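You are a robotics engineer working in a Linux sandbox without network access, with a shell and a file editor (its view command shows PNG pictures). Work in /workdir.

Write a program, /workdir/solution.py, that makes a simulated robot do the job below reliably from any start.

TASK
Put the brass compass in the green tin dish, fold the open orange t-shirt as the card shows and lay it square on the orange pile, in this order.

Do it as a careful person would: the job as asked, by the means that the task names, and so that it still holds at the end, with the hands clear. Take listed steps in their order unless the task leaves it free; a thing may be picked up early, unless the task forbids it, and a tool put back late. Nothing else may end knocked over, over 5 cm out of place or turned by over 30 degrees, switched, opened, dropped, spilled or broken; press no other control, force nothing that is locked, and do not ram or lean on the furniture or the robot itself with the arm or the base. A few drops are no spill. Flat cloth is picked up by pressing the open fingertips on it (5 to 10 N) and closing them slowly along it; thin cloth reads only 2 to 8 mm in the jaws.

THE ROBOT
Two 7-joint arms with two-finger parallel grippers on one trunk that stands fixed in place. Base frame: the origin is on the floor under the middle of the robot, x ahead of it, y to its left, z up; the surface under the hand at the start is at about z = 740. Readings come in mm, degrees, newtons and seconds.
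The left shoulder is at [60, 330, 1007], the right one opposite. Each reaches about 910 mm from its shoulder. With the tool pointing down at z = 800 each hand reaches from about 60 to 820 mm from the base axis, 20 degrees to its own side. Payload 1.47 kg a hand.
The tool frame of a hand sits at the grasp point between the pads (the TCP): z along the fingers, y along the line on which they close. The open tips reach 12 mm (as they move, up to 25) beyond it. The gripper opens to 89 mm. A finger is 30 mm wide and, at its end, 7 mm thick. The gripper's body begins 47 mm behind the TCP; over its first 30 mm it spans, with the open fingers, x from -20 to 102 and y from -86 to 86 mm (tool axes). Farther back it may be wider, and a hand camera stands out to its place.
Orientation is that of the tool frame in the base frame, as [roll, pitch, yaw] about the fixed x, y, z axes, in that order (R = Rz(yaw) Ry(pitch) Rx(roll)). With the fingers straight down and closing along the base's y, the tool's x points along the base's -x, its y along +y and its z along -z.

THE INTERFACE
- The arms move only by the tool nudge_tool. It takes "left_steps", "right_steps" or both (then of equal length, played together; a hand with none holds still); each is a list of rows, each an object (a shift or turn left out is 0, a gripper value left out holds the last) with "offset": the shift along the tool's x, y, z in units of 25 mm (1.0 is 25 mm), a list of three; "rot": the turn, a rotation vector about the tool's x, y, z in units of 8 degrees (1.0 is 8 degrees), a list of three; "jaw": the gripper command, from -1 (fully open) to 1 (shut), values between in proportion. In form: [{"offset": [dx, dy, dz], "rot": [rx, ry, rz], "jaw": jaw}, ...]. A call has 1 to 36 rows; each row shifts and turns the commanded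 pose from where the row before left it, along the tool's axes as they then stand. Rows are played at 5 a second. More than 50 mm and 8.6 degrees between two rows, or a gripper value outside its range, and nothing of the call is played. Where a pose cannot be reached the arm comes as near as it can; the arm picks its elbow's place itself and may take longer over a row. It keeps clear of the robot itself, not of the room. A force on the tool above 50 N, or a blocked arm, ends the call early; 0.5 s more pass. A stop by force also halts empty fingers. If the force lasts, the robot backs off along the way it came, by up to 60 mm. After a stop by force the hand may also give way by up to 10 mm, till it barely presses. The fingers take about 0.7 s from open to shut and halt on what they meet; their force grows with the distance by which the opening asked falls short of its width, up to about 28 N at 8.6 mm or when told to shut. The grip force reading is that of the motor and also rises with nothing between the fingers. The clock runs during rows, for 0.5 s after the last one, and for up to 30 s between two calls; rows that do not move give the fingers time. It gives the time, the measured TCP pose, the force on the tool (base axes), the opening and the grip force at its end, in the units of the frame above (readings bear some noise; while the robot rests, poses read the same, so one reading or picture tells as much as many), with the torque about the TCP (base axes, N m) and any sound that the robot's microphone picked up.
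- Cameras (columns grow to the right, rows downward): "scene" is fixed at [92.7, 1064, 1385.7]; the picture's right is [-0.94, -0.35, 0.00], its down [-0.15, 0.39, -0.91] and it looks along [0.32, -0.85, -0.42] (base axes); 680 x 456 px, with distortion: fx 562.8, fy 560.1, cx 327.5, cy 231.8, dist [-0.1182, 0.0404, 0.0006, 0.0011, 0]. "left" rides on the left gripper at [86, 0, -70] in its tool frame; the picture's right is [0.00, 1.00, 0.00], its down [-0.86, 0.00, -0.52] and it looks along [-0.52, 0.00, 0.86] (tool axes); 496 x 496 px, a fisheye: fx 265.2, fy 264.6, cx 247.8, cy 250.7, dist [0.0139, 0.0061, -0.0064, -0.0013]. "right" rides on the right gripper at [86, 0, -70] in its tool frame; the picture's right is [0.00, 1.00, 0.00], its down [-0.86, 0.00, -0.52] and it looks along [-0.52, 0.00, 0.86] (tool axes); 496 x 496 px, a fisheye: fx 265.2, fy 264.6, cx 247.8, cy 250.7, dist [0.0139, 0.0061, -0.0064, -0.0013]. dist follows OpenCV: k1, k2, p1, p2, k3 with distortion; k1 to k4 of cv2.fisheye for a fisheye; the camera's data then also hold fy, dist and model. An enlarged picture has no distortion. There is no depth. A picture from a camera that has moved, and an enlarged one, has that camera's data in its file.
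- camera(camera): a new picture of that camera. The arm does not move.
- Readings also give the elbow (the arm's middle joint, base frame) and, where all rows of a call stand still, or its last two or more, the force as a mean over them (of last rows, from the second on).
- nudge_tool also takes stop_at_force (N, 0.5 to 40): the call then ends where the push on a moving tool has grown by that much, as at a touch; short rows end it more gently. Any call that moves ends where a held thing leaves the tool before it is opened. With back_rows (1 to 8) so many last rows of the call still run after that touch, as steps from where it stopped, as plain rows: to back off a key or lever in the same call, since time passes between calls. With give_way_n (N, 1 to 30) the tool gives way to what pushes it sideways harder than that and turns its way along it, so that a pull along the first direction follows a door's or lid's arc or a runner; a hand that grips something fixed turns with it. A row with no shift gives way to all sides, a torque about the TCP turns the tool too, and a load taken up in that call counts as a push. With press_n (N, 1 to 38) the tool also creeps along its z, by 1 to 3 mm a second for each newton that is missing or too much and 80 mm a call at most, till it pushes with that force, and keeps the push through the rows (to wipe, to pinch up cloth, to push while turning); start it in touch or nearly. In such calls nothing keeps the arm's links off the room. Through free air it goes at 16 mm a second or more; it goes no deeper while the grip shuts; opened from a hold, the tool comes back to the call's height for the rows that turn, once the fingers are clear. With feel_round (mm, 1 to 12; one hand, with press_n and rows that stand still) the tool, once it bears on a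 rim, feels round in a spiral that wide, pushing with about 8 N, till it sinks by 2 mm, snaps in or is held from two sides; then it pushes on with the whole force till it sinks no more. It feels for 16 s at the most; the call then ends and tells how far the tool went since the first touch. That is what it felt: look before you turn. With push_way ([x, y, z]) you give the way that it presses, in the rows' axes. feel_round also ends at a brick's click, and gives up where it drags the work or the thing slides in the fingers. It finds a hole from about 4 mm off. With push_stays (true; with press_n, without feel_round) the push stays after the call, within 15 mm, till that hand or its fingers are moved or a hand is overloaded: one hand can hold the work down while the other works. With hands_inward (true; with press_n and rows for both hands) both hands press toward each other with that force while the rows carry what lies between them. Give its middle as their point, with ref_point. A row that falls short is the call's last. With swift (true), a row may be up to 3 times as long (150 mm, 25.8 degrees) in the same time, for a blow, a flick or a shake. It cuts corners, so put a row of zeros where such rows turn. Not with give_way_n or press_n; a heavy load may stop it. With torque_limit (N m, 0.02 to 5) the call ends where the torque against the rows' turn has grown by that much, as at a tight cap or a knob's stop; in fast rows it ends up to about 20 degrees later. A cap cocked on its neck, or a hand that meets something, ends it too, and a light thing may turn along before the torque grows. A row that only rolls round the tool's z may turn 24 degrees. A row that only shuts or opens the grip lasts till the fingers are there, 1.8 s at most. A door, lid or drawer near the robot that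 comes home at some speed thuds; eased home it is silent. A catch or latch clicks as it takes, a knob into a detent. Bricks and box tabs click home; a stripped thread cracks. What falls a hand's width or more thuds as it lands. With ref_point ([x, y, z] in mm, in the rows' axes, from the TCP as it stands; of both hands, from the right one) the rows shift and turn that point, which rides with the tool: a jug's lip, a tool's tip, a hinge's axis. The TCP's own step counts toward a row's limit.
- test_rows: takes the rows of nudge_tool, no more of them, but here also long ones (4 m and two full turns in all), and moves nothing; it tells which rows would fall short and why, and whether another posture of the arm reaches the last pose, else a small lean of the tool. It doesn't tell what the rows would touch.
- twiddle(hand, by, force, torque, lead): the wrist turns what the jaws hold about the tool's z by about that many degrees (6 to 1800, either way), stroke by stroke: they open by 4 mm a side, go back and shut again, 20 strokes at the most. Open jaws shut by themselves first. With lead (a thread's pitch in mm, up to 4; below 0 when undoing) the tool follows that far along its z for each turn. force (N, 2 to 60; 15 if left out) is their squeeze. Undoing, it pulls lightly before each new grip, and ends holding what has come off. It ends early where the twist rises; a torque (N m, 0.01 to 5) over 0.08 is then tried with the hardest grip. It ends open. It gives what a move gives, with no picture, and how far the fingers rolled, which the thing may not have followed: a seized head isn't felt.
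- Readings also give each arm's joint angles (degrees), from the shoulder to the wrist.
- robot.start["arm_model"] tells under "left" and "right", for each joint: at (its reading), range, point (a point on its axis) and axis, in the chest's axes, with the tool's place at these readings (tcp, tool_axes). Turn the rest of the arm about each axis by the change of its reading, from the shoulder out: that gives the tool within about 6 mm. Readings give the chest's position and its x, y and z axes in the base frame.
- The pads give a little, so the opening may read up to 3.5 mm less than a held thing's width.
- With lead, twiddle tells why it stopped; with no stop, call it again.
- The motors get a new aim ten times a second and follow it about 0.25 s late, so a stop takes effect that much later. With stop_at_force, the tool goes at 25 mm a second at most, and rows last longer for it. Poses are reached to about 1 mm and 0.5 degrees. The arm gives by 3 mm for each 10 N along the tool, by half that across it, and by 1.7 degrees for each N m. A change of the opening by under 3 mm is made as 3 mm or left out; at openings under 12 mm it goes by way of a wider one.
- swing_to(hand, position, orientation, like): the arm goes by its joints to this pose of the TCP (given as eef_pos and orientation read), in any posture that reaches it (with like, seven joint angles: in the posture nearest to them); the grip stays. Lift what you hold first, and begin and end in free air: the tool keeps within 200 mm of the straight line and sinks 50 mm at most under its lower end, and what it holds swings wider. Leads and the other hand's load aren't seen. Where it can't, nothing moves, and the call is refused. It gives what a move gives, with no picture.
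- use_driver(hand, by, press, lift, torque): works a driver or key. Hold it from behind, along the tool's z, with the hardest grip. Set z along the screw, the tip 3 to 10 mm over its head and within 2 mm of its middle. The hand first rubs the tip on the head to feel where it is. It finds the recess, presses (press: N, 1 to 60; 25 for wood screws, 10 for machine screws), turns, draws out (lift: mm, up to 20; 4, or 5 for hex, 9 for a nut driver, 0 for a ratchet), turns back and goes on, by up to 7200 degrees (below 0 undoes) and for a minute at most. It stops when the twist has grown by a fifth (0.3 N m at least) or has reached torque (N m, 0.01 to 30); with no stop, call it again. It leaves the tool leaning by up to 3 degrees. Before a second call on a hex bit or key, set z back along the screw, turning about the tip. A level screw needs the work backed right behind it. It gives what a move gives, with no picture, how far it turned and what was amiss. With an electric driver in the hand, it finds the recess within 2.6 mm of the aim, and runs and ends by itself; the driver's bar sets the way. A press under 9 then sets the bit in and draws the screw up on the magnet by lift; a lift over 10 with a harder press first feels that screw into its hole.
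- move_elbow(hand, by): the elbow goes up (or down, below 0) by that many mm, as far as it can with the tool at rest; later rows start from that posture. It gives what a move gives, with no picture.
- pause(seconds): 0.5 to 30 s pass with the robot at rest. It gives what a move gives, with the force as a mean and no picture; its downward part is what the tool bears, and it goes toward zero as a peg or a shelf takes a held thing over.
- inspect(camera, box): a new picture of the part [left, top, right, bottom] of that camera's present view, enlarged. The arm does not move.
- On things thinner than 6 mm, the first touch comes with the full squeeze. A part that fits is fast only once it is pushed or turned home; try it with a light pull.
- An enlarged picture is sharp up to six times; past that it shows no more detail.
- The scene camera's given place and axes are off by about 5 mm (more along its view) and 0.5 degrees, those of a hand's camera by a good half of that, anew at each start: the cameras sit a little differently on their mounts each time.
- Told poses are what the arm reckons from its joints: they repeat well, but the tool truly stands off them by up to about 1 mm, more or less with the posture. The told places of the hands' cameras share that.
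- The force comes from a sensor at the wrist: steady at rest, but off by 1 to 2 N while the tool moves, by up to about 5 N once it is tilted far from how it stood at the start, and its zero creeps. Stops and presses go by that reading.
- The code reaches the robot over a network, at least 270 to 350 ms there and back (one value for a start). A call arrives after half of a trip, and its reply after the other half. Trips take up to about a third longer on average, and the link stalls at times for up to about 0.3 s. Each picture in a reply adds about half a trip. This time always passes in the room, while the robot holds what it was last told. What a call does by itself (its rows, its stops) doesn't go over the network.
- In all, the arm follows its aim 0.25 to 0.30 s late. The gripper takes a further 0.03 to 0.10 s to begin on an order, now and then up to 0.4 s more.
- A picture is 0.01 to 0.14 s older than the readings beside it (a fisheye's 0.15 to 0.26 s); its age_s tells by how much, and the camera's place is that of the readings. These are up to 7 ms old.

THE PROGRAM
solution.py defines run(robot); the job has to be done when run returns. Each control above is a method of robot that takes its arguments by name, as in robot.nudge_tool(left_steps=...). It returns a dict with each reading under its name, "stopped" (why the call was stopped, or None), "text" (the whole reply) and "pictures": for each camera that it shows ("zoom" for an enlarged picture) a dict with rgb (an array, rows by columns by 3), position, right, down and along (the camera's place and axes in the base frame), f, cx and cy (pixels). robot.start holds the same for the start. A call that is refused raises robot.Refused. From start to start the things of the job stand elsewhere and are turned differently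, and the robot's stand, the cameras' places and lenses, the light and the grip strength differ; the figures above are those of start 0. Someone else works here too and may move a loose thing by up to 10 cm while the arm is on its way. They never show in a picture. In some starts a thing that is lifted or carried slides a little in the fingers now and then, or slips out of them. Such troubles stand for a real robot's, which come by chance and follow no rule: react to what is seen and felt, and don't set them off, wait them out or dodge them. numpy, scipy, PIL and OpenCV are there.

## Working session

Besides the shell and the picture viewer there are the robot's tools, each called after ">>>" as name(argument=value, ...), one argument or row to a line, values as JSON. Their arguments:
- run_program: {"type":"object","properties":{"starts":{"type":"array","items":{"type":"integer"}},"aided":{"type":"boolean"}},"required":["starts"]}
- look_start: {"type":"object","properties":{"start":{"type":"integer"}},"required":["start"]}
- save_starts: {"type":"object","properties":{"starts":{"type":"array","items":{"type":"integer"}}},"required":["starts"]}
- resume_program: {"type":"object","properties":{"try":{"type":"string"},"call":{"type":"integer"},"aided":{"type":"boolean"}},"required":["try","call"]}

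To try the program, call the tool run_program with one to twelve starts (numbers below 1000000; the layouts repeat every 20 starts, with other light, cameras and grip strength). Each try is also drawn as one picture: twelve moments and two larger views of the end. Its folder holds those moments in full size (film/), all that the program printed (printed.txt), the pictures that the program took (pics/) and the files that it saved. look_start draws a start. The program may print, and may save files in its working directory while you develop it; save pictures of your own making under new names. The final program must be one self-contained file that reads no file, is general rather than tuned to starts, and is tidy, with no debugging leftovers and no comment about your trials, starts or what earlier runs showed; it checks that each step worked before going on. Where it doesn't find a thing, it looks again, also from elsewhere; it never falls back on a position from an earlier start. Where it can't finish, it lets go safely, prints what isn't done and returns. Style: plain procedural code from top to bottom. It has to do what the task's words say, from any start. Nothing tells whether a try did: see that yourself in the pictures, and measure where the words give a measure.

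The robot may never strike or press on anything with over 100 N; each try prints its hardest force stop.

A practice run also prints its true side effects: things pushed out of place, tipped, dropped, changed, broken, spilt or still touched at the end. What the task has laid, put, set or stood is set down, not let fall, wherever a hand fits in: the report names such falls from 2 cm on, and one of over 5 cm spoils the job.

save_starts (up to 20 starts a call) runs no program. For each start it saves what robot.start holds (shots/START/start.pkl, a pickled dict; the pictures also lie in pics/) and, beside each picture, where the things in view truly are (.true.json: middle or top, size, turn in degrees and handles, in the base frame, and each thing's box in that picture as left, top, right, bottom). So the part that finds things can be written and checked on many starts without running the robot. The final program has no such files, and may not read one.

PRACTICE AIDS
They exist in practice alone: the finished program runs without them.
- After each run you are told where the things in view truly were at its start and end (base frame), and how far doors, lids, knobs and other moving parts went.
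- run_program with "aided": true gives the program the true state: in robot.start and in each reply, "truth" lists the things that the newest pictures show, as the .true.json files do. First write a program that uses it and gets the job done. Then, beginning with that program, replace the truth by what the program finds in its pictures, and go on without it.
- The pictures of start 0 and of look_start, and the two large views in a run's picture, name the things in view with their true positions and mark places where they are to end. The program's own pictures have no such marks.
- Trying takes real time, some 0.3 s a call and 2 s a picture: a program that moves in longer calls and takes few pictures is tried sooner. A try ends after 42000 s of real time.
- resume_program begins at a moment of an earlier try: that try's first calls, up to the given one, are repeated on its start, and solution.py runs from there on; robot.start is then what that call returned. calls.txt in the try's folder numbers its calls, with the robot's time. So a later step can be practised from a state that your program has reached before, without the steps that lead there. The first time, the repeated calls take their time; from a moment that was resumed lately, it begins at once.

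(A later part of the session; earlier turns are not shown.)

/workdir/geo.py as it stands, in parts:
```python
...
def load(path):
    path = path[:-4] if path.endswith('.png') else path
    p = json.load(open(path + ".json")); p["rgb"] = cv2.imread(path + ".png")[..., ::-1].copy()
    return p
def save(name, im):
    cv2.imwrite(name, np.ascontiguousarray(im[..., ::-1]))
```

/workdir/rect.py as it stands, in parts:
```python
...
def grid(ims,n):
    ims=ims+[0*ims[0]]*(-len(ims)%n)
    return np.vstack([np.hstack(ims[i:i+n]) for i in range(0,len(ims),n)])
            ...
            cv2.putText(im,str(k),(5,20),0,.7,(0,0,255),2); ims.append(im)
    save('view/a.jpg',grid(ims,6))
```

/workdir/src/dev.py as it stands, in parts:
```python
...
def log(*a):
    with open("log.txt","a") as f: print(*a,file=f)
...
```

>>> run_program(
  starts=[140,141,142,143,144,145,146,147,148,149,150,151],
  aided=true,
)

```text
start 140: the program ran to its end; ended at 56 s after 34 calls; force stops 0; side effects: none; picture: runs/025_start140/film.png
truly, at the start (base frame, mm): brass compass middle [410.0, -119.0, 791.0], turned -60.0 degrees; compass dish top [671.0, -208.0, 744.0], turned -109.0 degrees; orange t-shirt middle [503.0, 269.0, 742.0], its own corners (two of the hem, then the upper outer ends) [[253.0, 406.0, 742.0], [293.0, 76.0, 742.0], [647.0, 32.0, 743.0], [586.0, 533.0, 743.0]], the middle of its top edge [704.0, 293.0, 742.0], 100% lying open; folded orange t-shirt middle [415.0, -123.0, 771.0], turned -83.0 degrees; folded orange t-shirt middle [427.0, -115.0, 750.0], turned -86.0 degrees; green tin dish middle [671.0, -208.0, 750.0], turned -109.0 degrees
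truly, at the end (base frame, mm): brass compass middle [676.0, -204.0, 753.0], turned -56.0 degrees; compass dish top [673.0, -208.0, 744.0], turned -109.0 degrees; orange t-shirt middle [503.0, 269.0, 742.0], its own corners (two of the hem, then the upper outer ends) [[253.0, 406.0, 742.0], [293.0, 76.0, 742.0], [647.0, 32.0, 743.0], [586.0, 533.0, 743.0]], the middle of its top edge [704.0, 293.0, 742.0], 100% lying open; folded orange t-shirt middle [415.0, -123.0, 771.0], turned -84.0 degrees; folded orange t-shirt middle [427.0, -115.0, 750.0], turned -86.0 degrees; green tin dish middle [673.0, -208.0, 750.0], turned -109.0 degrees
Not done: fold the t-shirt and lay it square on the pile (dev: stop after the compass).

start 141: the program ran to its end; ended at 56 s after 34 calls; force stops 0; side effects: none; picture: runs/025_start141/film.png
truly, at the start (base frame, mm): brass compass middle [354.0, -209.0, 791.0], turned -58.0 degrees; compass dish top [596.0, -239.0, 744.0], turned -113.0 degrees; orange t-shirt middle [471.0, 166.0, 742.0], its own corners (two of the hem, then the upper outer ends) [[221.0, 303.0, 742.0], [262.0, -28.0, 742.0], [616.0, -71.0, 743.0], [554.0, 430.0, 743.0]], the middle of its top edge [672.0, 191.0, 742.0], 100% lying open; folded orange t-shirt middle [359.0, -213.0, 771.0], turned -82.0 degrees; folded orange t-shirt middle [371.0, -202.0, 750.0], turned -84.0 degrees; green tin dish middle [596.0, -239.0, 750.0], turned -113.0 degrees; folding card middle [785.0, -140.0, 873.0], turned -92.0 degrees
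truly, at the end (base frame, mm): brass compass middle [612.0, -244.0, 753.0], turned -79.0 degrees; compass dish top [597.0, -239.0, 744.0], turned -113.0 degrees; orange t-shirt middle [471.0, 166.0, 742.0], its own corners (two of the hem, then the upper outer ends) [[221.0, 303.0, 742.0], [262.0, -28.0, 742.0], [616.0, -71.0, 743.0], [554.0, 430.0, 743.0]], the middle of its top edge [672.0, 191.0, 742.0], 100% lying open; folded orange t-shirt middle [359.0, -213.0, 771.0], turned -82.0 degrees; folded orange t-shirt middle [371.0, -202.0, 750.0], turned -84.0 degrees; green tin dish middle [597.0, -239.0, 750.0], turned -113.0 degrees; folding card middle [785.0, -140.0, 873.0], turned -92.0 degrees
Not done: fold the t-shirt and lay it square on the pile (dev: stop after the compass).

start 142: the program ran to its end; ended at 103 s after 64 calls; force stops 0; side effects: none; picture: runs/025_start142/film.png
truly, at the start (base frame, mm): brass compass middle [425.0, -266.0, 791.0], turned -44.0 degrees; compass dish top [649.0, -274.0, 744.0], turned -80.0 degrees; orange t-shirt middle [512.0, 180.0, 742.0], its own corners (two of the hem, then the upper outer ends) [[262.0, 317.0, 742.0], [303.0, -14.0, 742.0], [657.0, -56.0, 743.0], [595.0, 444.0, 743.0]], the middle of its top edge [713.0, 205.0, 742.0], 100% lying open; folded orange t-shirt middle [431.0, -269.0, 771.0], turned -68.0 degrees; folded orange t-shirt middle [439.0, -261.0, 750.0], turned -70.0 degrees; green tin dish middle [649.0, -274.0, 750.0], turned -80.0 degrees
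truly, at the end (base frame, mm): brass compass middle [647.0, -268.0, 768.0], turned -83.0 degrees; compass dish top [649.0, -274.0, 744.0], turned -80.0 degrees; orange t-shirt middle [512.0, 180.0, 742.0], its own corners (two of the hem, then the upper outer ends) [[262.0, 317.0, 742.0], [303.0, -14.0, 742.0], [657.0, -56.0, 743.0], [595.0, 444.0, 743.0]], the middle of its top edge [713.0, 205.0, 742.0], 100% lying open; folded orange t-shirt middle [429.0, -268.0, 771.0], turned -68.0 degrees; folded orange t-shirt middle [437.0, -260.0, 750.0], turned -71.0 degrees; green tin dish middle [649.0, -274.0, 750.0], turned -80.0 degrees
Not done: put the compass in the dish; fold the t-shirt and lay it square on the pile (the compass was not found).

start 143: the program ran to its end; ended at 78 s after 46 calls; force stops 0; side effects: none; picture: runs/025_start143/film.png
truly, at the start (base frame, mm): brass compass middle [445.0, -240.0, 791.0], turned -65.0 degrees; compass dish top [684.0, -304.0, 744.0], turned -92.0 degrees; orange t-shirt middle [553.0, 149.0, 742.0], its own corners (two of the hem, then the upper outer ends) [[304.0, 287.0, 742.0], [343.0, -43.0, 742.0], [696.0, -88.0, 743.0], [637.0, 413.0, 743.0]], the middle of its top edge [754.0, 173.0, 742.0], 100% lying open; folded orange t-shirt middle [450.0, -244.0, 771.0], turned -88.0 degrees; folded orange t-shirt middle [460.0, -240.0, 750.0], turned -91.0 degrees; green tin dish middle [684.0, -304.0, 750.0], turned -92.0 degrees
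truly, at the end (base frame, mm): brass compass middle [683.0, -305.0, 753.0], turned -128.0 degrees; compass dish top [684.0, -304.0, 744.0], turned -92.0 degrees; orange t-shirt middle [553.0, 149.0, 742.0], its own corners (two of the hem, then the upper outer ends) [[304.0, 287.0, 742.0], [343.0, -43.0, 742.0], [696.0, -88.0, 743.0], [637.0, 413.0, 743.0]], the middle of its top edge [754.0, 173.0, 742.0], 100% lying open; folded orange t-shirt middle [446.0, -244.0, 771.0], turned -90.0 degrees; folded orange t-shirt middle [459.0, -240.0, 750.0], turned -91.0 degrees; green tin dish middle [684.0, -304.0, 750.0], turned -92.0 degrees; folding card middle [889.0, -173.0, 873.0], turned -87.0 degrees
Not done: fold the t-shirt and lay it square on the pile (dev: stop after the compass).

start 144: the program ran to its end; ended at 83 s after 50 calls; force stops 0; side effects: brass compass was let fall 4 cm into its place; picture: runs/025_start144/film.png
truly, at the start (base frame, mm): brass compass middle [378.0, -116.0, 791.0], turned -68.0 degrees; compass dish top [597.0, -225.0, 744.0], turned -96.0 degrees; orange t-shirt middle [455.0, 203.0, 742.0], its own corners (two of the hem, then the upper outer ends) [[206.0, 342.0, 742.0], [244.0, 12.0, 742.0], [597.0, -35.0, 743.0], [541.0, 466.0, 743.0]], the middle of its top edge [657.0, 226.0, 742.0], 100% lying open; folded orange t-shirt middle [383.0, -121.0, 771.0], turned -92.0 degrees; folded orange t-shirt middle [393.0, -119.0, 750.0], turned -94.0 degrees; green tin dish middle [597.0, -225.0, 750.0], turned -96.0 degrees; folding card middle [785.0, -139.0, 873.0], turned -95.0 degrees
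truly, at the end (base frame, mm): brass compass middle [573.0, -206.0, 762.0], turned -57.0 degrees; compass dish top [597.0, -225.0, 744.0], turned -96.0 degrees; orange t-shirt middle [455.0, 203.0, 742.0], its own corners (two of the hem, then the upper outer ends) [[206.0, 342.0, 742.0], [244.0, 12.0, 742.0], [597.0, -35.0, 743.0], [541.0, 466.0, 743.0]], the middle of its top edge [657.0, 226.0, 742.0], 100% lying open; folded orange t-shirt middle [383.0, -121.0, 771.0], turned -92.0 degrees; folded orange t-shirt middle [393.0, -119.0, 750.0], turned -94.0 degrees; green tin dish middle [597.0, -225.0, 750.0], turned -96.0 degrees; folding card middle [785.0, -139.0, 873.0], turned -95.0 degrees
Not done: fold the t-shirt and lay it square on the pile (dev: stop after the compass).

start 145: the program ran to its end; ended at 36 s after 22 calls; force stops 0; side effects: none; picture: runs/025_start145/film.png
truly, at the start (base frame, mm): brass compass middle [394.0, -259.0, 791.0], turned -59.0 degrees; compass dish top [669.0, -198.0, 744.0], turned -97.0 degrees; orange t-shirt middle [521.0, 166.0, 742.0], its own corners (two of the hem, then the upper outer ends) [[271.0, 303.0, 742.0], [312.0, -28.0, 742.0], [666.0, -71.0, 743.0], [604.0, 431.0, 743.0]], the middle of its top edge [722.0, 191.0, 742.0], 100% lying open; folded orange t-shirt middle [399.0, -263.0, 771.0], turned -83.0 degrees; folded orange t-shirt middle [411.0, -254.0, 750.0], turned -86.0 degrees; green tin dish middle [669.0, -198.0, 750.0], turned -97.0 degrees
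truly, at the end (base frame, mm): brass compass middle [674.0, -215.0, 753.0], turned -131.0 degrees; compass dish top [669.0, -198.0, 744.0], turned -97.0 degrees; orange t-shirt middle [521.0, 166.0, 742.0], its own corners (two of the hem, then the upper outer ends) [[271.0, 303.0, 742.0], [312.0, -28.0, 742.0], [666.0, -71.0, 743.0], [604.0, 431.0, 743.0]], the middle of its top edge [722.0, 191.0, 742.0], 100% lying open; folded orange t-shirt middle [399.0, -263.0, 771.0], turned -83.0 degrees; folded orange t-shirt middle [411.0, -254.0, 750.0], turned -86.0 degrees; green tin dish middle [669.0, -198.0, 750.0], turned -97.0 degrees; folding card middle [851.0, -72.0, 873.0], turned -91.0 degrees
Not done: fold the t-shirt and lay it square on the pile (dev: stop after the compass).

start 146: the program ran to its end; ended at 31 s after 20 calls; force stops 0; side effects: brass compass was let fall 5 cm into its place; picture: runs/025_start146/film.png
truly, at the start (base frame, mm): brass compass middle [380.0, -145.0, 791.0], turned -69.0 degrees; compass dish top [597.0, -192.0, 744.0], turned -101.0 degrees; orange t-shirt middle [471.0, 216.0, 742.0], its own corners (two of the hem, then the upper outer ends) [[221.0, 353.0, 742.0], [262.0, 22.0, 742.0], [616.0, -21.0, 743.0], [554.0, 480.0, 743.0]], the middle of its top edge [672.0, 241.0, 742.0], 100% lying open; folded orange t-shirt middle [384.0, -150.0, 771.0], turned -93.0 degrees; folded orange t-shirt middle [394.0, -150.0, 750.0], turned -95.0 degrees; green tin dish middle [597.0, -192.0, 750.0], turned -101.0 degrees; folding card middle [771.0, -163.0, 873.0], turned -90.0 degrees
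truly, at the end (base frame, mm): brass compass middle [583.0, -194.0, 753.0], turned -48.0 degrees; compass dish top [597.0, -191.0, 744.0], turned -101.0 degrees; orange t-shirt middle [471.0, 216.0, 742.0], its own corners (two of the hem, then the upper outer ends) [[221.0, 353.0, 742.0], [262.0, 22.0, 742.0], [616.0, -21.0, 743.0], [554.0, 480.0, 743.0]], the middle of its top edge [672.0, 241.0, 742.0], 100% lying open; folded orange t-shirt middle [384.0, -150.0, 771.0], turned -93.0 degrees; folded orange t-shirt middle [394.0, -150.0, 750.0], turned -95.0 degrees; green tin dish middle [597.0, -191.0, 750.0], turned -101.0 degrees; folding card middle [771.0, -163.0, 873.0], turned -90.0 degrees
Not done: fold the t-shirt and lay it square on the pile (dev: stop after the compass).

start 147: the program ran to its end; ended at 102 s after 56 calls; force stops 0; side effects: none; picture: runs/025_start147/film.png
truly, at the start (base frame, mm): brass compass middle [398.0, -258.0, 791.0], turned -60.0 degrees; compass dish top [628.0, -244.0, 744.0], turned -96.0 degrees; orange t-shirt middle [521.0, 166.0, 742.0], its own corners (two of the hem, then the upper outer ends) [[271.0, 303.0, 742.0], [312.0, -28.0, 742.0], [666.0, -71.0, 743.0], [604.0, 431.0, 743.0]], the middle of its top edge [722.0, 191.0, 742.0], 100% lying open; folded orange t-shirt middle [403.0, -262.0, 771.0], turned -84.0 degrees; folded orange t-shirt middle [415.0, -254.0, 750.0], turned -86.0 degrees; green tin dish middle [628.0, -244.0, 750.0], turned -96.0 degrees; folding card middle [832.0, -181.0, 873.0], turned -87.0 degrees
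truly, at the end (base frame, mm): brass compass middle [508.0, -254.0, 791.0], turned -63.0 degrees; compass dish top [628.0, -244.0, 744.0], turned -96.0 degrees; orange t-shirt middle [521.0, 166.0, 742.0], its own corners (two of the hem, then the upper outer ends) [[271.0, 303.0, 742.0], [312.0, -28.0, 742.0], [666.0, -71.0, 743.0], [604.0, 431.0, 743.0]], the middle of its top edge [722.0, 191.0, 742.0], 100% lying open; folded orange t-shirt middle [403.0, -262.0, 771.0], turned -84.0 degrees; folded orange t-shirt middle [415.0, -254.0, 750.0], turned -86.0 degrees; green tin dish middle [628.0, -244.0, 750.0], turned -96.0 degrees; folding card middle [832.0, -181.0, 873.0], turned -87.0 degrees
Not done: put the compass in the dish; fold the t-shirt and lay it square on the pile (the compass could not be brought into the dish).

start 148: the program ran to its end; ended at 60 s after 36 calls; force stops 0; side effects: none; picture: runs/025_start148/film.png
truly, at the start (base frame, mm): brass compass middle [420.0, -151.0, 791.0], turned -76.0 degrees; compass dish top [650.0, -165.0, 744.0], turned -89.0 degrees; orange t-shirt middle [521.0, 216.0, 742.0], its own corners (two of the hem, then the upper outer ends) [[271.0, 353.0, 742.0], [312.0, 22.0, 742.0], [666.0, -21.0, 743.0], [604.0, 480.0, 743.0]], the middle of its top edge [722.0, 240.0, 742.0], 100% lying open; folded orange t-shirt middle [424.0, -157.0, 771.0], turned -100.0 degrees; folded orange t-shirt middle [433.0, -159.0, 750.0], turned -102.0 degrees; green tin dish middle [650.0, -165.0, 750.0], turned -89.0 degrees; folding card middle [822.0, -99.0, 873.0], turned -90.0 degrees
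truly, at the end (base frame, mm): brass compass middle [657.0, -167.0, 753.0], turned 19.0 degrees; compass dish top [655.0, -165.0, 744.0], turned -89.0 degrees; orange t-shirt middle [521.0, 216.0, 742.0], its own corners (two of the hem, then the upper outer ends) [[271.0, 353.0, 742.0], [312.0, 22.0, 742.0], [666.0, -21.0, 743.0], [604.0, 480.0, 743.0]], the middle of its top edge [722.0, 240.0, 742.0], 100% lying open; folded orange t-shirt middle [423.0, -157.0, 771.0], turned -100.0 degrees; folded orange t-shirt middle [433.0, -159.0, 750.0], turned -102.0 degrees; green tin dish middle [655.0, -165.0, 750.0], turned -89.0 degrees; folding card middle [822.0, -99.0, 873.0], turned -90.0 degrees
Not done: fold the t-shirt and lay it square on the pile (dev: stop after the compass).

start 149: the program ran to its end; ended at 57 s after 38 calls; force stops 0; side effects: brass compass was let fall 3 cm into its place; picture: runs/025_start149/film.png
truly, at the start (base frame, mm): brass compass middle [380.0, -172.0, 791.0], turned -67.0 degrees; compass dish top [598.0, -186.0, 744.0], turned -85.0 degrees; orange t-shirt middle [471.0, 216.0, 742.0], its own corners (two of the hem, then the upper outer ends) [[221.0, 353.0, 742.0], [262.0, 22.0, 742.0], [616.0, -21.0, 743.0], [554.0, 480.0, 743.0]], the middle of its top edge [672.0, 241.0, 742.0], 100% lying open; folded orange t-shirt middle [385.0, -177.0, 771.0], turned -91.0 degrees; folded orange t-shirt middle [395.0, -175.0, 750.0], turned -93.0 degrees; green tin dish middle [598.0, -186.0, 750.0], turned -85.0 degrees; folding card middle [779.0, -138.0, 873.0], turned -91.0 degrees
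truly, at the end (base frame, mm): brass compass middle [533.0, -191.0, 760.0], turned -126.0 degrees; compass dish top [602.0, -186.0, 744.0], turned -85.0 degrees; orange t-shirt middle [471.0, 216.0, 742.0], its own corners (two of the hem, then the upper outer ends) [[221.0, 353.0, 742.0], [262.0, 22.0, 742.0], [616.0, -21.0, 743.0], [554.0, 480.0, 743.0]], the middle of its top edge [672.0, 241.0, 742.0], 100% lying open; folded orange t-shirt middle [385.0, -177.0, 771.0], turned -91.0 degrees; folded orange t-shirt middle [395.0, -175.0, 750.0], turned -93.0 degrees; green tin dish middle [602.0, -186.0, 750.0], turned -85.0 degrees
Not done: put the compass in the dish; fold the t-shirt and lay it square on the pile (the compass was not found).

start 150: the program ran to its end; ended at 83 s after 46 calls; force stops 0; side effects: none; picture: runs/025_start150/film.png
truly, at the start (base frame, mm): brass compass middle [366.0, -224.0, 791.0], turned -50.0 degrees; compass dish top [595.0, -183.0, 744.0], turned -100.0 degrees; orange t-shirt middle [455.0, 223.0, 742.0], its own corners (two of the hem, then the upper outer ends) [[204.0, 359.0, 742.0], [246.0, 29.0, 742.0], [601.0, -13.0, 743.0], [537.0, 488.0, 743.0]], the middle of its top edge [656.0, 248.0, 742.0], 100% lying open; folded orange t-shirt middle [371.0, -227.0, 771.0], turned -74.0 degrees; folded orange t-shirt middle [381.0, -216.0, 750.0], turned -77.0 degrees; green tin dish middle [595.0, -183.0, 750.0], turned -100.0 degrees; folding card middle [784.0, -115.0, 873.0], turned -89.0 degrees
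truly, at the end (base frame, mm): brass compass middle [578.0, -183.0, 753.0], turned -70.0 degrees; compass dish top [595.0, -183.0, 744.0], turned -100.0 degrees; orange t-shirt middle [455.0, 223.0, 742.0], its own corners (two of the hem, then the upper outer ends) [[204.0, 359.0, 742.0], [246.0, 29.0, 742.0], [601.0, -13.0, 743.0], [537.0, 488.0, 743.0]], the middle of its top edge [656.0, 248.0, 742.0], 100% lying open; folded orange t-shirt middle [368.0, -230.0, 771.0], turned -74.0 degrees; green tin dish middle [595.0, -183.0, 750.0], turned -100.0 degrees; folded orange t-shirt middle [378.0, -217.0, 750.0], turned -77.0 degrees; folding card middle [784.0, -115.0, 873.0], turned -89.0 degrees
Not done: fold the t-shirt and lay it square on the pile (dev: stop after the compass).

start 151: the program ran to its end; ended at 59 s after 34 calls; force stops 0; side effects: none; picture: runs/025_start151/film.png
truly, at the start (base frame, mm): brass compass middle [405.0, -257.0, 791.0], turned -62.0 degrees; compass dish top [631.0, -222.0, 744.0], turned -78.0 degrees; orange t-shirt middle [521.0, 216.0, 742.0], its own corners (two of the hem, then the upper outer ends) [[271.0, 353.0, 742.0], [312.0, 22.0, 742.0], [666.0, -21.0, 743.0], [604.0, 481.0, 743.0]], the middle of its top edge [722.0, 241.0, 742.0], 100% lying open; folded orange t-shirt middle [410.0, -261.0, 771.0], turned -86.0 degrees; folded orange t-shirt middle [422.0, -255.0, 750.0], turned -89.0 degrees; green tin dish middle [631.0, -222.0, 750.0], turned -78.0 degrees
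truly, at the end (base frame, mm): brass compass middle [633.0, -223.0, 753.0], turned -84.0 degrees; compass dish top [631.0, -222.0, 744.0], turned -78.0 degrees; orange t-shirt middle [521.0, 216.0, 742.0], its own corners (two of the hem, then the upper outer ends) [[271.0, 353.0, 742.0], [312.0, 22.0, 742.0], [666.0, -21.0, 743.0], [604.0, 481.0, 743.0]], the middle of its top edge [722.0, 241.0, 742.0], 100% lying open; folded orange t-shirt middle [409.0, -262.0, 771.0], turned -86.0 degrees; folded orange t-shirt middle [421.0, -255.0, 750.0], turned -89.0 degrees; green tin dish middle [631.0, -222.0, 750.0], turned -78.0 degrees
Not done: fold the t-shirt and lay it square on the pile (dev: stop after the compass).
```

```bash
cd /workdir && for k in 140 141 142 143 144 145 146 147 148 149 150 151; do echo "== $k"; grep -E "VARIANT|LOOK|BEFORE PLACE" runs/025_start$k/log.txt | cut -c1-130 | uniq | head -8; done; python - <<'E'
from rect import *
ims=[]
for k in (142,144,147,149,143,150):
    fs=sorted(glob.glob(f'runs/025_start{k}/pics/*_right.png'))
    for f in (fs[4],fs[-1]):
        im=load(f)['rgb'].copy()[:400,48:448].copy(); cv2.putText(im,f'{k} '+os.path.basename(f)[:3],(5,20),0,.7,(0,0,255),2); ims.append(im)
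save('view/a.jpg',grid(ims,4))
E
```

```text
== 140
   LOOK [ 409. -116.    0.  782.] True true [410.0, -119.0, 791.0] 0
VARIANT rim -22 landed [585.0, -178.0, 749.0] tilt 0 depth dish -40 pile -61
   LOOK [ 583. -174.    1.  742.] True true [585.0, -178.0, 749.0] 0
   BEFORE PLACE [585.0, -174.0, 750.0] 0
   LOOK [ 679. -201.   -5.  742.] True true [676.0, -204.0, 753.0] 0
== 141
   LOOK [ 354. -208.   -1.  782.] True true [354.0, -209.0, 791.0] 0
VARIANT rim -15 landed [526.0, -230.0, 760.0] tilt 31 depth dish -17 pile -57
   LOOK [ 526. -228.    0.  742.] True true [526.0, -230.0, 760.0] 31
   BEFORE PLACE [526.0, -228.0, 760.0] 30
   LOOK [ 613. -243.    3.  742.] True true [612.0, -244.0, 753.0] 0
== 142
   LOOK [ 427. -263.   -1.  782.] True true [425.0, -266.0, 791.0] 0
VARIANT rim -8 landed [566.0, -281.0, 764.0] tilt 97 depth dish -33 pile -18
   LOOK [ 538. -263.   12.  782.] False true [566.0, -281.0, 764.0] 97
   BEFORE PLACE [566.0, -280.0, 764.0] 97
== 143
   LOOK [ 446. -240.    2.  782.] True true [445.0, -240.0, 791.0] 0
VARIANT rim -3 landed [586.0, -289.0, 759.0] tilt 151 depth dish -49 pile -27
   LOOK [ 581. -285.  -10.  742.] False true [586.0, -289.0, 759.0] 151
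   BEFORE PLACE [586.0, -288.0, 759.0] 151
   LOOK [ 684. -306.    1.  742.] True true [683.0, -305.0, 753.0] 180
== 144
   LOOK [ 376. -118.   -0.  782.] True true [378.0, -116.0, 791.0] 0
VARIANT rim 3 landed [573.0, -206.0, 762.0] tilt 23 depth dish 24 pile -90
   LOOK [ 546. -208.    2.  742.] False true [573.0, -206.0, 762.0] 23
   LOOK [ 546. -208.    4.  742.] False true [573.0, -206.0, 762.0] 23
   LOOK [ 574. -209.   -0.  742.] True true [573.0, -206.0, 762.0] 23
== 145
   LOOK [ 396. -260.    0.  782.] True true [394.0, -259.0, 791.0] 0
VARIANT rim 8 landed [674.0, -215.0, 753.0] tilt 180 depth dish 47 pile -176
   LOOK [ 677. -217.   -4.  742.] True true [674.0, -215.0, 753.0] 180
== 146
   LOOK [ 376. -148.    3.  782.] True true [380.0, -145.0, 791.0] 0
VARIANT rim 15 landed [583.0, -194.0, 753.0] tilt 0 depth dish 40 pile -95
   LOOK [ 579. -197.    2.  742.] True true [583.0, -194.0, 753.0] 0
== 147
   LOOK [ 394. -260.    1.  782.] True true [398.0, -258.0, 791.0] 0
VARIANT pile -6 landed [508.0, -254.0, 791.0] tilt 0 depth dish -63 pile -9
   LOOK [ 516. -264.    1.  742.] True true [508.0, -254.0, 791.0] 0
   LOOK [ 516. -264.    4.  742.] True true [508.0, -254.0, 791.0] 0
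   LOOK [ 516. -264.   -2.  742.] True true [508.0, -254.0, 791.0] 0
   LOOK [ 526. -264.   -3.  742.] True true [508.0, -254.0, 791.0] 0
   LOOK [ 516. -264.   -2.  742.] True true [508.0, -254.0, 791.0] 0
   LOOK [ 515. -264.    0.  742.] True true [508.0, -254.0, 791.0] 0
== 148
   LOOK [ 416. -153.    0.  782.] True true [420.0, -151.0, 791.0] 0
VARIANT pile -12 landed [573.0, -199.0, 749.0] tilt 180 depth dish -23 pile -56
   LOOK [ 568. -200.   -1.  742.] True true [573.0, -199.0, 749.0] 180
   BEFORE PLACE [573.0, -200.0, 750.0] 180
   LOOK [ 654. -169.    5.  742.] True true [657.0, -167.0, 753.0] 180
== 149
   LOOK [ 381. -171.   -1.  782.] True true [380.0, -172.0, 791.0] 0
VARIANT pile -20 landed [533.0, -191.0, 760.0] tilt 149 depth dish -17 pile -51
== 150
   LOOK [ 367. -225.    1.  782.] True true [366.0, -224.0, 791.0] 0
VARIANT pile -30 landed [499.0, -202.0, 765.0] tilt 62 depth dish -42 pile -33
   LOOK [ 493. -204.   15.  742.] False true [499.0, -202.0, 765.0] 62
   BEFORE PLACE [499.0, -203.0, 765.0] 59
   LOOK [ 579. -185.    1.  742.] True true [578.0, -183.0, 753.0] 0
== 151
   LOOK [ 403. -257.    1.  782.] True true [405.0, -257.0, 791.0] 0
VARIANT rim -30 landed [556.0, -234.0, 749.0] tilt 0 depth dish -19 pile -49
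   LOOK [ 552. -235.    2.  742.] True true [556.0, -234.0, 749.0] 0
   BEFORE PLACE [557.0, -236.0, 750.0] 0
   LOOK [ 631. -225.    3.  742.] True true [633.0, -223.0, 753.0] 0
```

View /workdir/view/a.jpg

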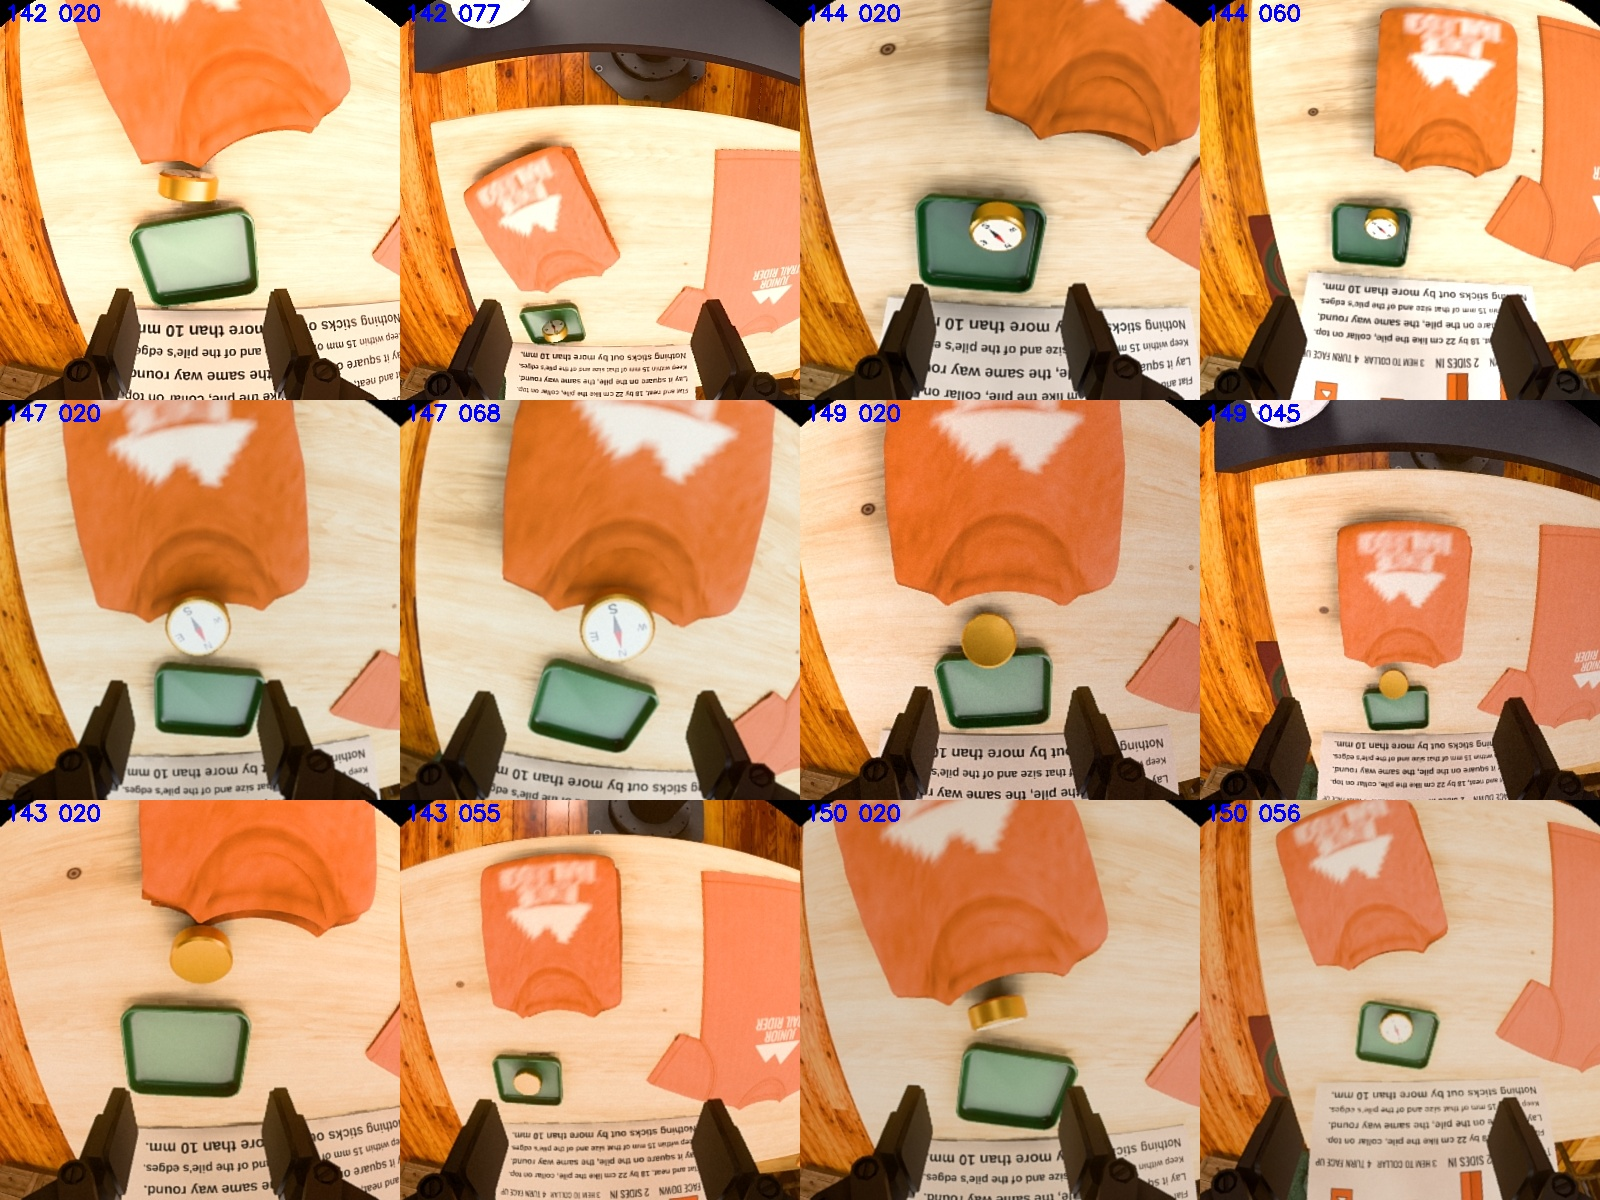

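```bash
cd /workdir; cat > t21.py <<'E'
import sys,re,warnings; warnings.simplefilter('ignore')
from rect import *
g={}; exec(open('src/a_head.py').read()+open('src/b_see.py').read(),g)
BACK=g['describe']("compass",g['outline']([(25*u/23,25*v/23) for u,v in g['DIAL_HALF']]),g['brassness'],19,6,[0],.66)
looks={'dial':g['COMPASS'],'back':BACK,'edge':g['TIPPED_COMPASS']}
for k in map(int,sys.argv[1:]):
    d=f'runs/025_start{k}'; L=open(d+'/log.txt').read(); e=eval(re.findall(r'CAMERA (.*)',L)[0])['right']
    T=np.array(eval(re.findall(r'landed (\[.*?\])',L)[0])); print('==',k,re.findall(r'landed (.*)',L)[0])
    fs=sorted(glob.glob(d+'/pics/*_right.png'))
    for f in fs[4:7]:
        P=g['moved_ahead'](load(f),e); s='  %s z%4.0f'%(os.path.basename(f)[:3],P['position'][2])
        for n,look in looks.items():
            for sup in (782,742):
                p,iv,oe=g['best_fit'](P,look,sup+look['height'],T,110); s+=' | %s%d %4.0f %4.0f %.2f'%(n[0],sup%100,*(p[:2]-T[:2]),oe*(iv>.7))
        print(s)
E
python t21.py 140 141 142 143 144 145 147 148 149 150 151
```

```text
== 140 [585.0, -178.0, 749.0] tilt 0 depth dish -40 pile -61
  020 z 971 | d82   74  -99 0.44 | d42   -2    3 1.00 | b82  -12    6 0.46 | b42   -3    3 1.00 | e82  -18   -9 0.40 | e42  -18   -7 0.45
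  022 z1112 | d82  -32    8 0.60 | d42   -2    4 0.99 | b82  -38    2 0.65 | b42  -12    4 0.58 | e82  -22  -34 0.60 | e42   31  -64 0.50
  025 z 947 | d82  -13    4 0.51 | d42   -2    4 1.00 | b82  -21    9 0.50 | b42   -2    4 1.00 | e82  -89 -117 0.72 | e42   19  -35 0.68
== 141 [526.0, -230.0, 760.0] tilt 31 depth dish -17 pile -57
  020 z 976 | d82  -18    8 0.46 | d42   -1    3 1.00 | b82  -15    5 0.69 | b42    2    2 1.00 | e82    7   27 0.62 | e42   25   33 0.57
  022 z1116 | d82  -24    9 0.81 | d42   -0    2 0.97 | b82  -23    7 1.00 | b42    7   -0 0.67 | e82  -41   -1 0.57 | e42    9    8 0.57
  025 z 953 | d82  -18   13 0.47 | d42    0    1 1.00 | b82  -19    3 0.67 | b42    5    0 0.75 | e82  -16   14 0.42 | e42   -9  -10 0.50
== 142 [566.0, -281.0, 764.0] tilt 97 depth dish -33 pile -18
  020 z 971 | d82  110   48 0.50 | d42   53   30 0.44 | b82   41  -18 0.52 | b42   13   -1 0.65 | e82   -8    8 0.72 | e42    3    1 0.95
  022 z1109 | d82  -40   56 0.43 | d42  109  -63 0.42 | b82  -28   11 0.67 | b42    4    1 0.65 | e82  -28   17 0.82 | e42    2    5 0.90
  025 z1110 | d82   38   -2 0.44 | d42   60  -19 0.46 | b82  -21   12 0.56 | b42    0    2 0.65 | e82  -16   18 0.82 | e42    3    6 0.93
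== 143 [586.0, -289.0, 759.0] tilt 151 depth dish -49 pile -27
  020 z 970 | d82   54  -30 0.43 | d42   70  -42 0.43 | b82    7   -0 0.62 | b42    0   -1 0.88 | e82   -7   -6 0.53 | e42   43  -47 0.55
  022 z1111 | d82  -41   57 0.33 | d42  -14   48 0.25 | b82  -37   11 0.62 | b42   -4    1 0.83 | e82  -37   19 0.68 | e42   -5    3 0.80
  025 z1109 | d82  -36  -28 0.32 | d42  -15   46 0.32 | b82  -26   12 0.60 | b42   -2    1 0.85 | e82  -23   19 0.70 | e42   -3    4 0.78
== 144 [573.0, -206.0, 762.0] tilt 23 depth dish 24 pile -90
  020 z 977 | d82   95  -42 0.57 | d42   -0   -2 0.67 | b82  -28  -40 0.62 | b42   -3   -2 0.81 | e82  -40    9 0.55 | e42  -26    5 0.75
  022 z1117 | d82  -32    1 0.44 | d42    1   -3 0.57 | b82  -29    1 0.54 | b42   -3   -2 0.67 | e82  -54   12 0.72 | e42  -27   -1 0.75
  025 z1115 | d82  -22    1 0.47 | d42    0   -3 0.64 | b82  -18    1 0.69 | b42   -3   -2 0.69 | e82  -42   11 0.70 | e42  -26   -2 0.78
== 145 [674.0, -215.0, 753.0] tilt 180 depth dish 47 pile -176
  020 z 972 | d82   49  -35 0.47 | d42    3   -1 1.00 | b82  -47   -9 0.56 | b42    2   -1 1.00 | e82  -13  -11 0.72 | e42  -22   -0 0.53
  022 z1113 | d82  -17   86 0.19 | d42    1   -2 0.56 | b82  -39    2 0.98 | b42    2   -4 0.98 | e82  -67    1 0.45 | e42   -1   -6 0.50
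  025 z1112 | d82  -28    2 0.83 | d42    3   -2 0.76 | b82  -28    2 1.00 | b42    2   -2 0.98 | e82  -30    5 0.50 | e42  -25    3 0.53
== 147 [508.0, -254.0, 791.0] tilt 0 depth dish -63 pile -9
  020 z 979 | d82   -4   -2 1.00 | d42   11    0 0.44 | b82   -4   -1 0.62 | b42   76  -24 0.50 | e82   17   -9 0.60 | e42   46  -19 0.62
  022 z1118 | d82   -5   -2 0.90 | d42   17  -10 0.65 | b82   51   47 0.50 | b42   81   47 0.48 | e82   16   -2 0.68 | e42   51   46 0.72
  025 z1118 | d82   -4   -2 0.97 | d42    8   -9 0.93 | b82   -4   -1 0.67 | b42    7   -7 0.58 | e82  -21    7 0.53 | e42  -11    2 0.53
== 148 [573.0, -199.0, 749.0] tilt 180 depth dish -23 pile -56
  020 z 980 | d82  104  -15 0.53 | d42   -4   -1 0.79 | b82  -31    3 0.62 | b42   -4   -1 0.88 | e82  -39   24 0.50 | e42  -16   16 0.55
  022 z1120 | d82  -46   44 0.36 | d42   -5   -1 0.75 | b82  -36    0 0.81 | b42  -15   -1 0.58 | e82  -10    3 0.50 | e42  -19   14 0.62
  025 z 957 | d82  107   61 0.53 | d42   -4   -2 0.86 | b82  -24    4 0.58 | b42   -4   -2 0.96 | e82  -31    9 0.53 | e42  -23    2 0.50
== 149 [533.0, -191.0, 760.0] tilt 149 depth dish -17 pile -51
  020 z 977 | d82  108  -34 0.54 | d42  -22   44 0.35 | b82  -21    1 0.75 | b42    4    1 0.79 | e82    6  -32 0.62 | e42    8   -1 0.53
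  022 z1118 | d82   36   30 0.38 | d42  -20   45 0.36 | b82  -22    2 0.98 | b42    7    0 0.69 | e82  -22   10 0.50 | e42    4  -10 0.50
  025 z1116 | d82   27  -19 0.49 | d42   45  -25 0.47 | b82  -13    2 0.98 | b42   -1    1 0.90 | e82  -19    3 0.70 | e42    0   -2 0.57
== 150 [499.0, -202.0, 765.0] tilt 62 depth dish -42 pile -33
  020 z 973 | d82   -0  -42 0.31 | d42   80  -61 0.31 | b82   -2    5 0.62 | b42   12    0 0.65 | e82  -23    4 0.70 | e42   -6   -2 1.00
  022 z1114 | d82  -29   43 0.26 | d42  -12   42 0.29 | b82   -9    4 0.54 | b42   -1   -4 0.56 | e82  -28    1 0.93 | e42   -7   -2 1.00
  025 z1114 | d82   49   -4 0.43 | d42   64   -9 0.42 | b82    2    3 0.65 | b42   12   -1 0.54 | e82  -17    3 0.72 | e42   -7   -2 1.00
== 151 [556.0, -234.0, 749.0] tilt 0 depth dish -19 pile -49
  020 z 976 | d82  -19    5 0.38 | d42   -2   -1 1.00 | b82  -22   -6 0.60 | b42   -4   -1 1.00 | e82  -35    9 0.47 | e42  -20    9 0.53
  022 z1117 | d82  -31    1 0.47 | d42   -4   -1 1.00 | b82  -35    6 0.90 | b42   -5   -1 0.83 | e82  -53   20 0.62 | e42  -27   17 0.53
  025 z 952 | d82  -21  -13 0.39 | d42   -1   -1 1.00 | b82   10   20 0.56 | b42   -3   -2 0.90 | e82   -1  -18 0.50 | e42  -30   -1 0.45
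```

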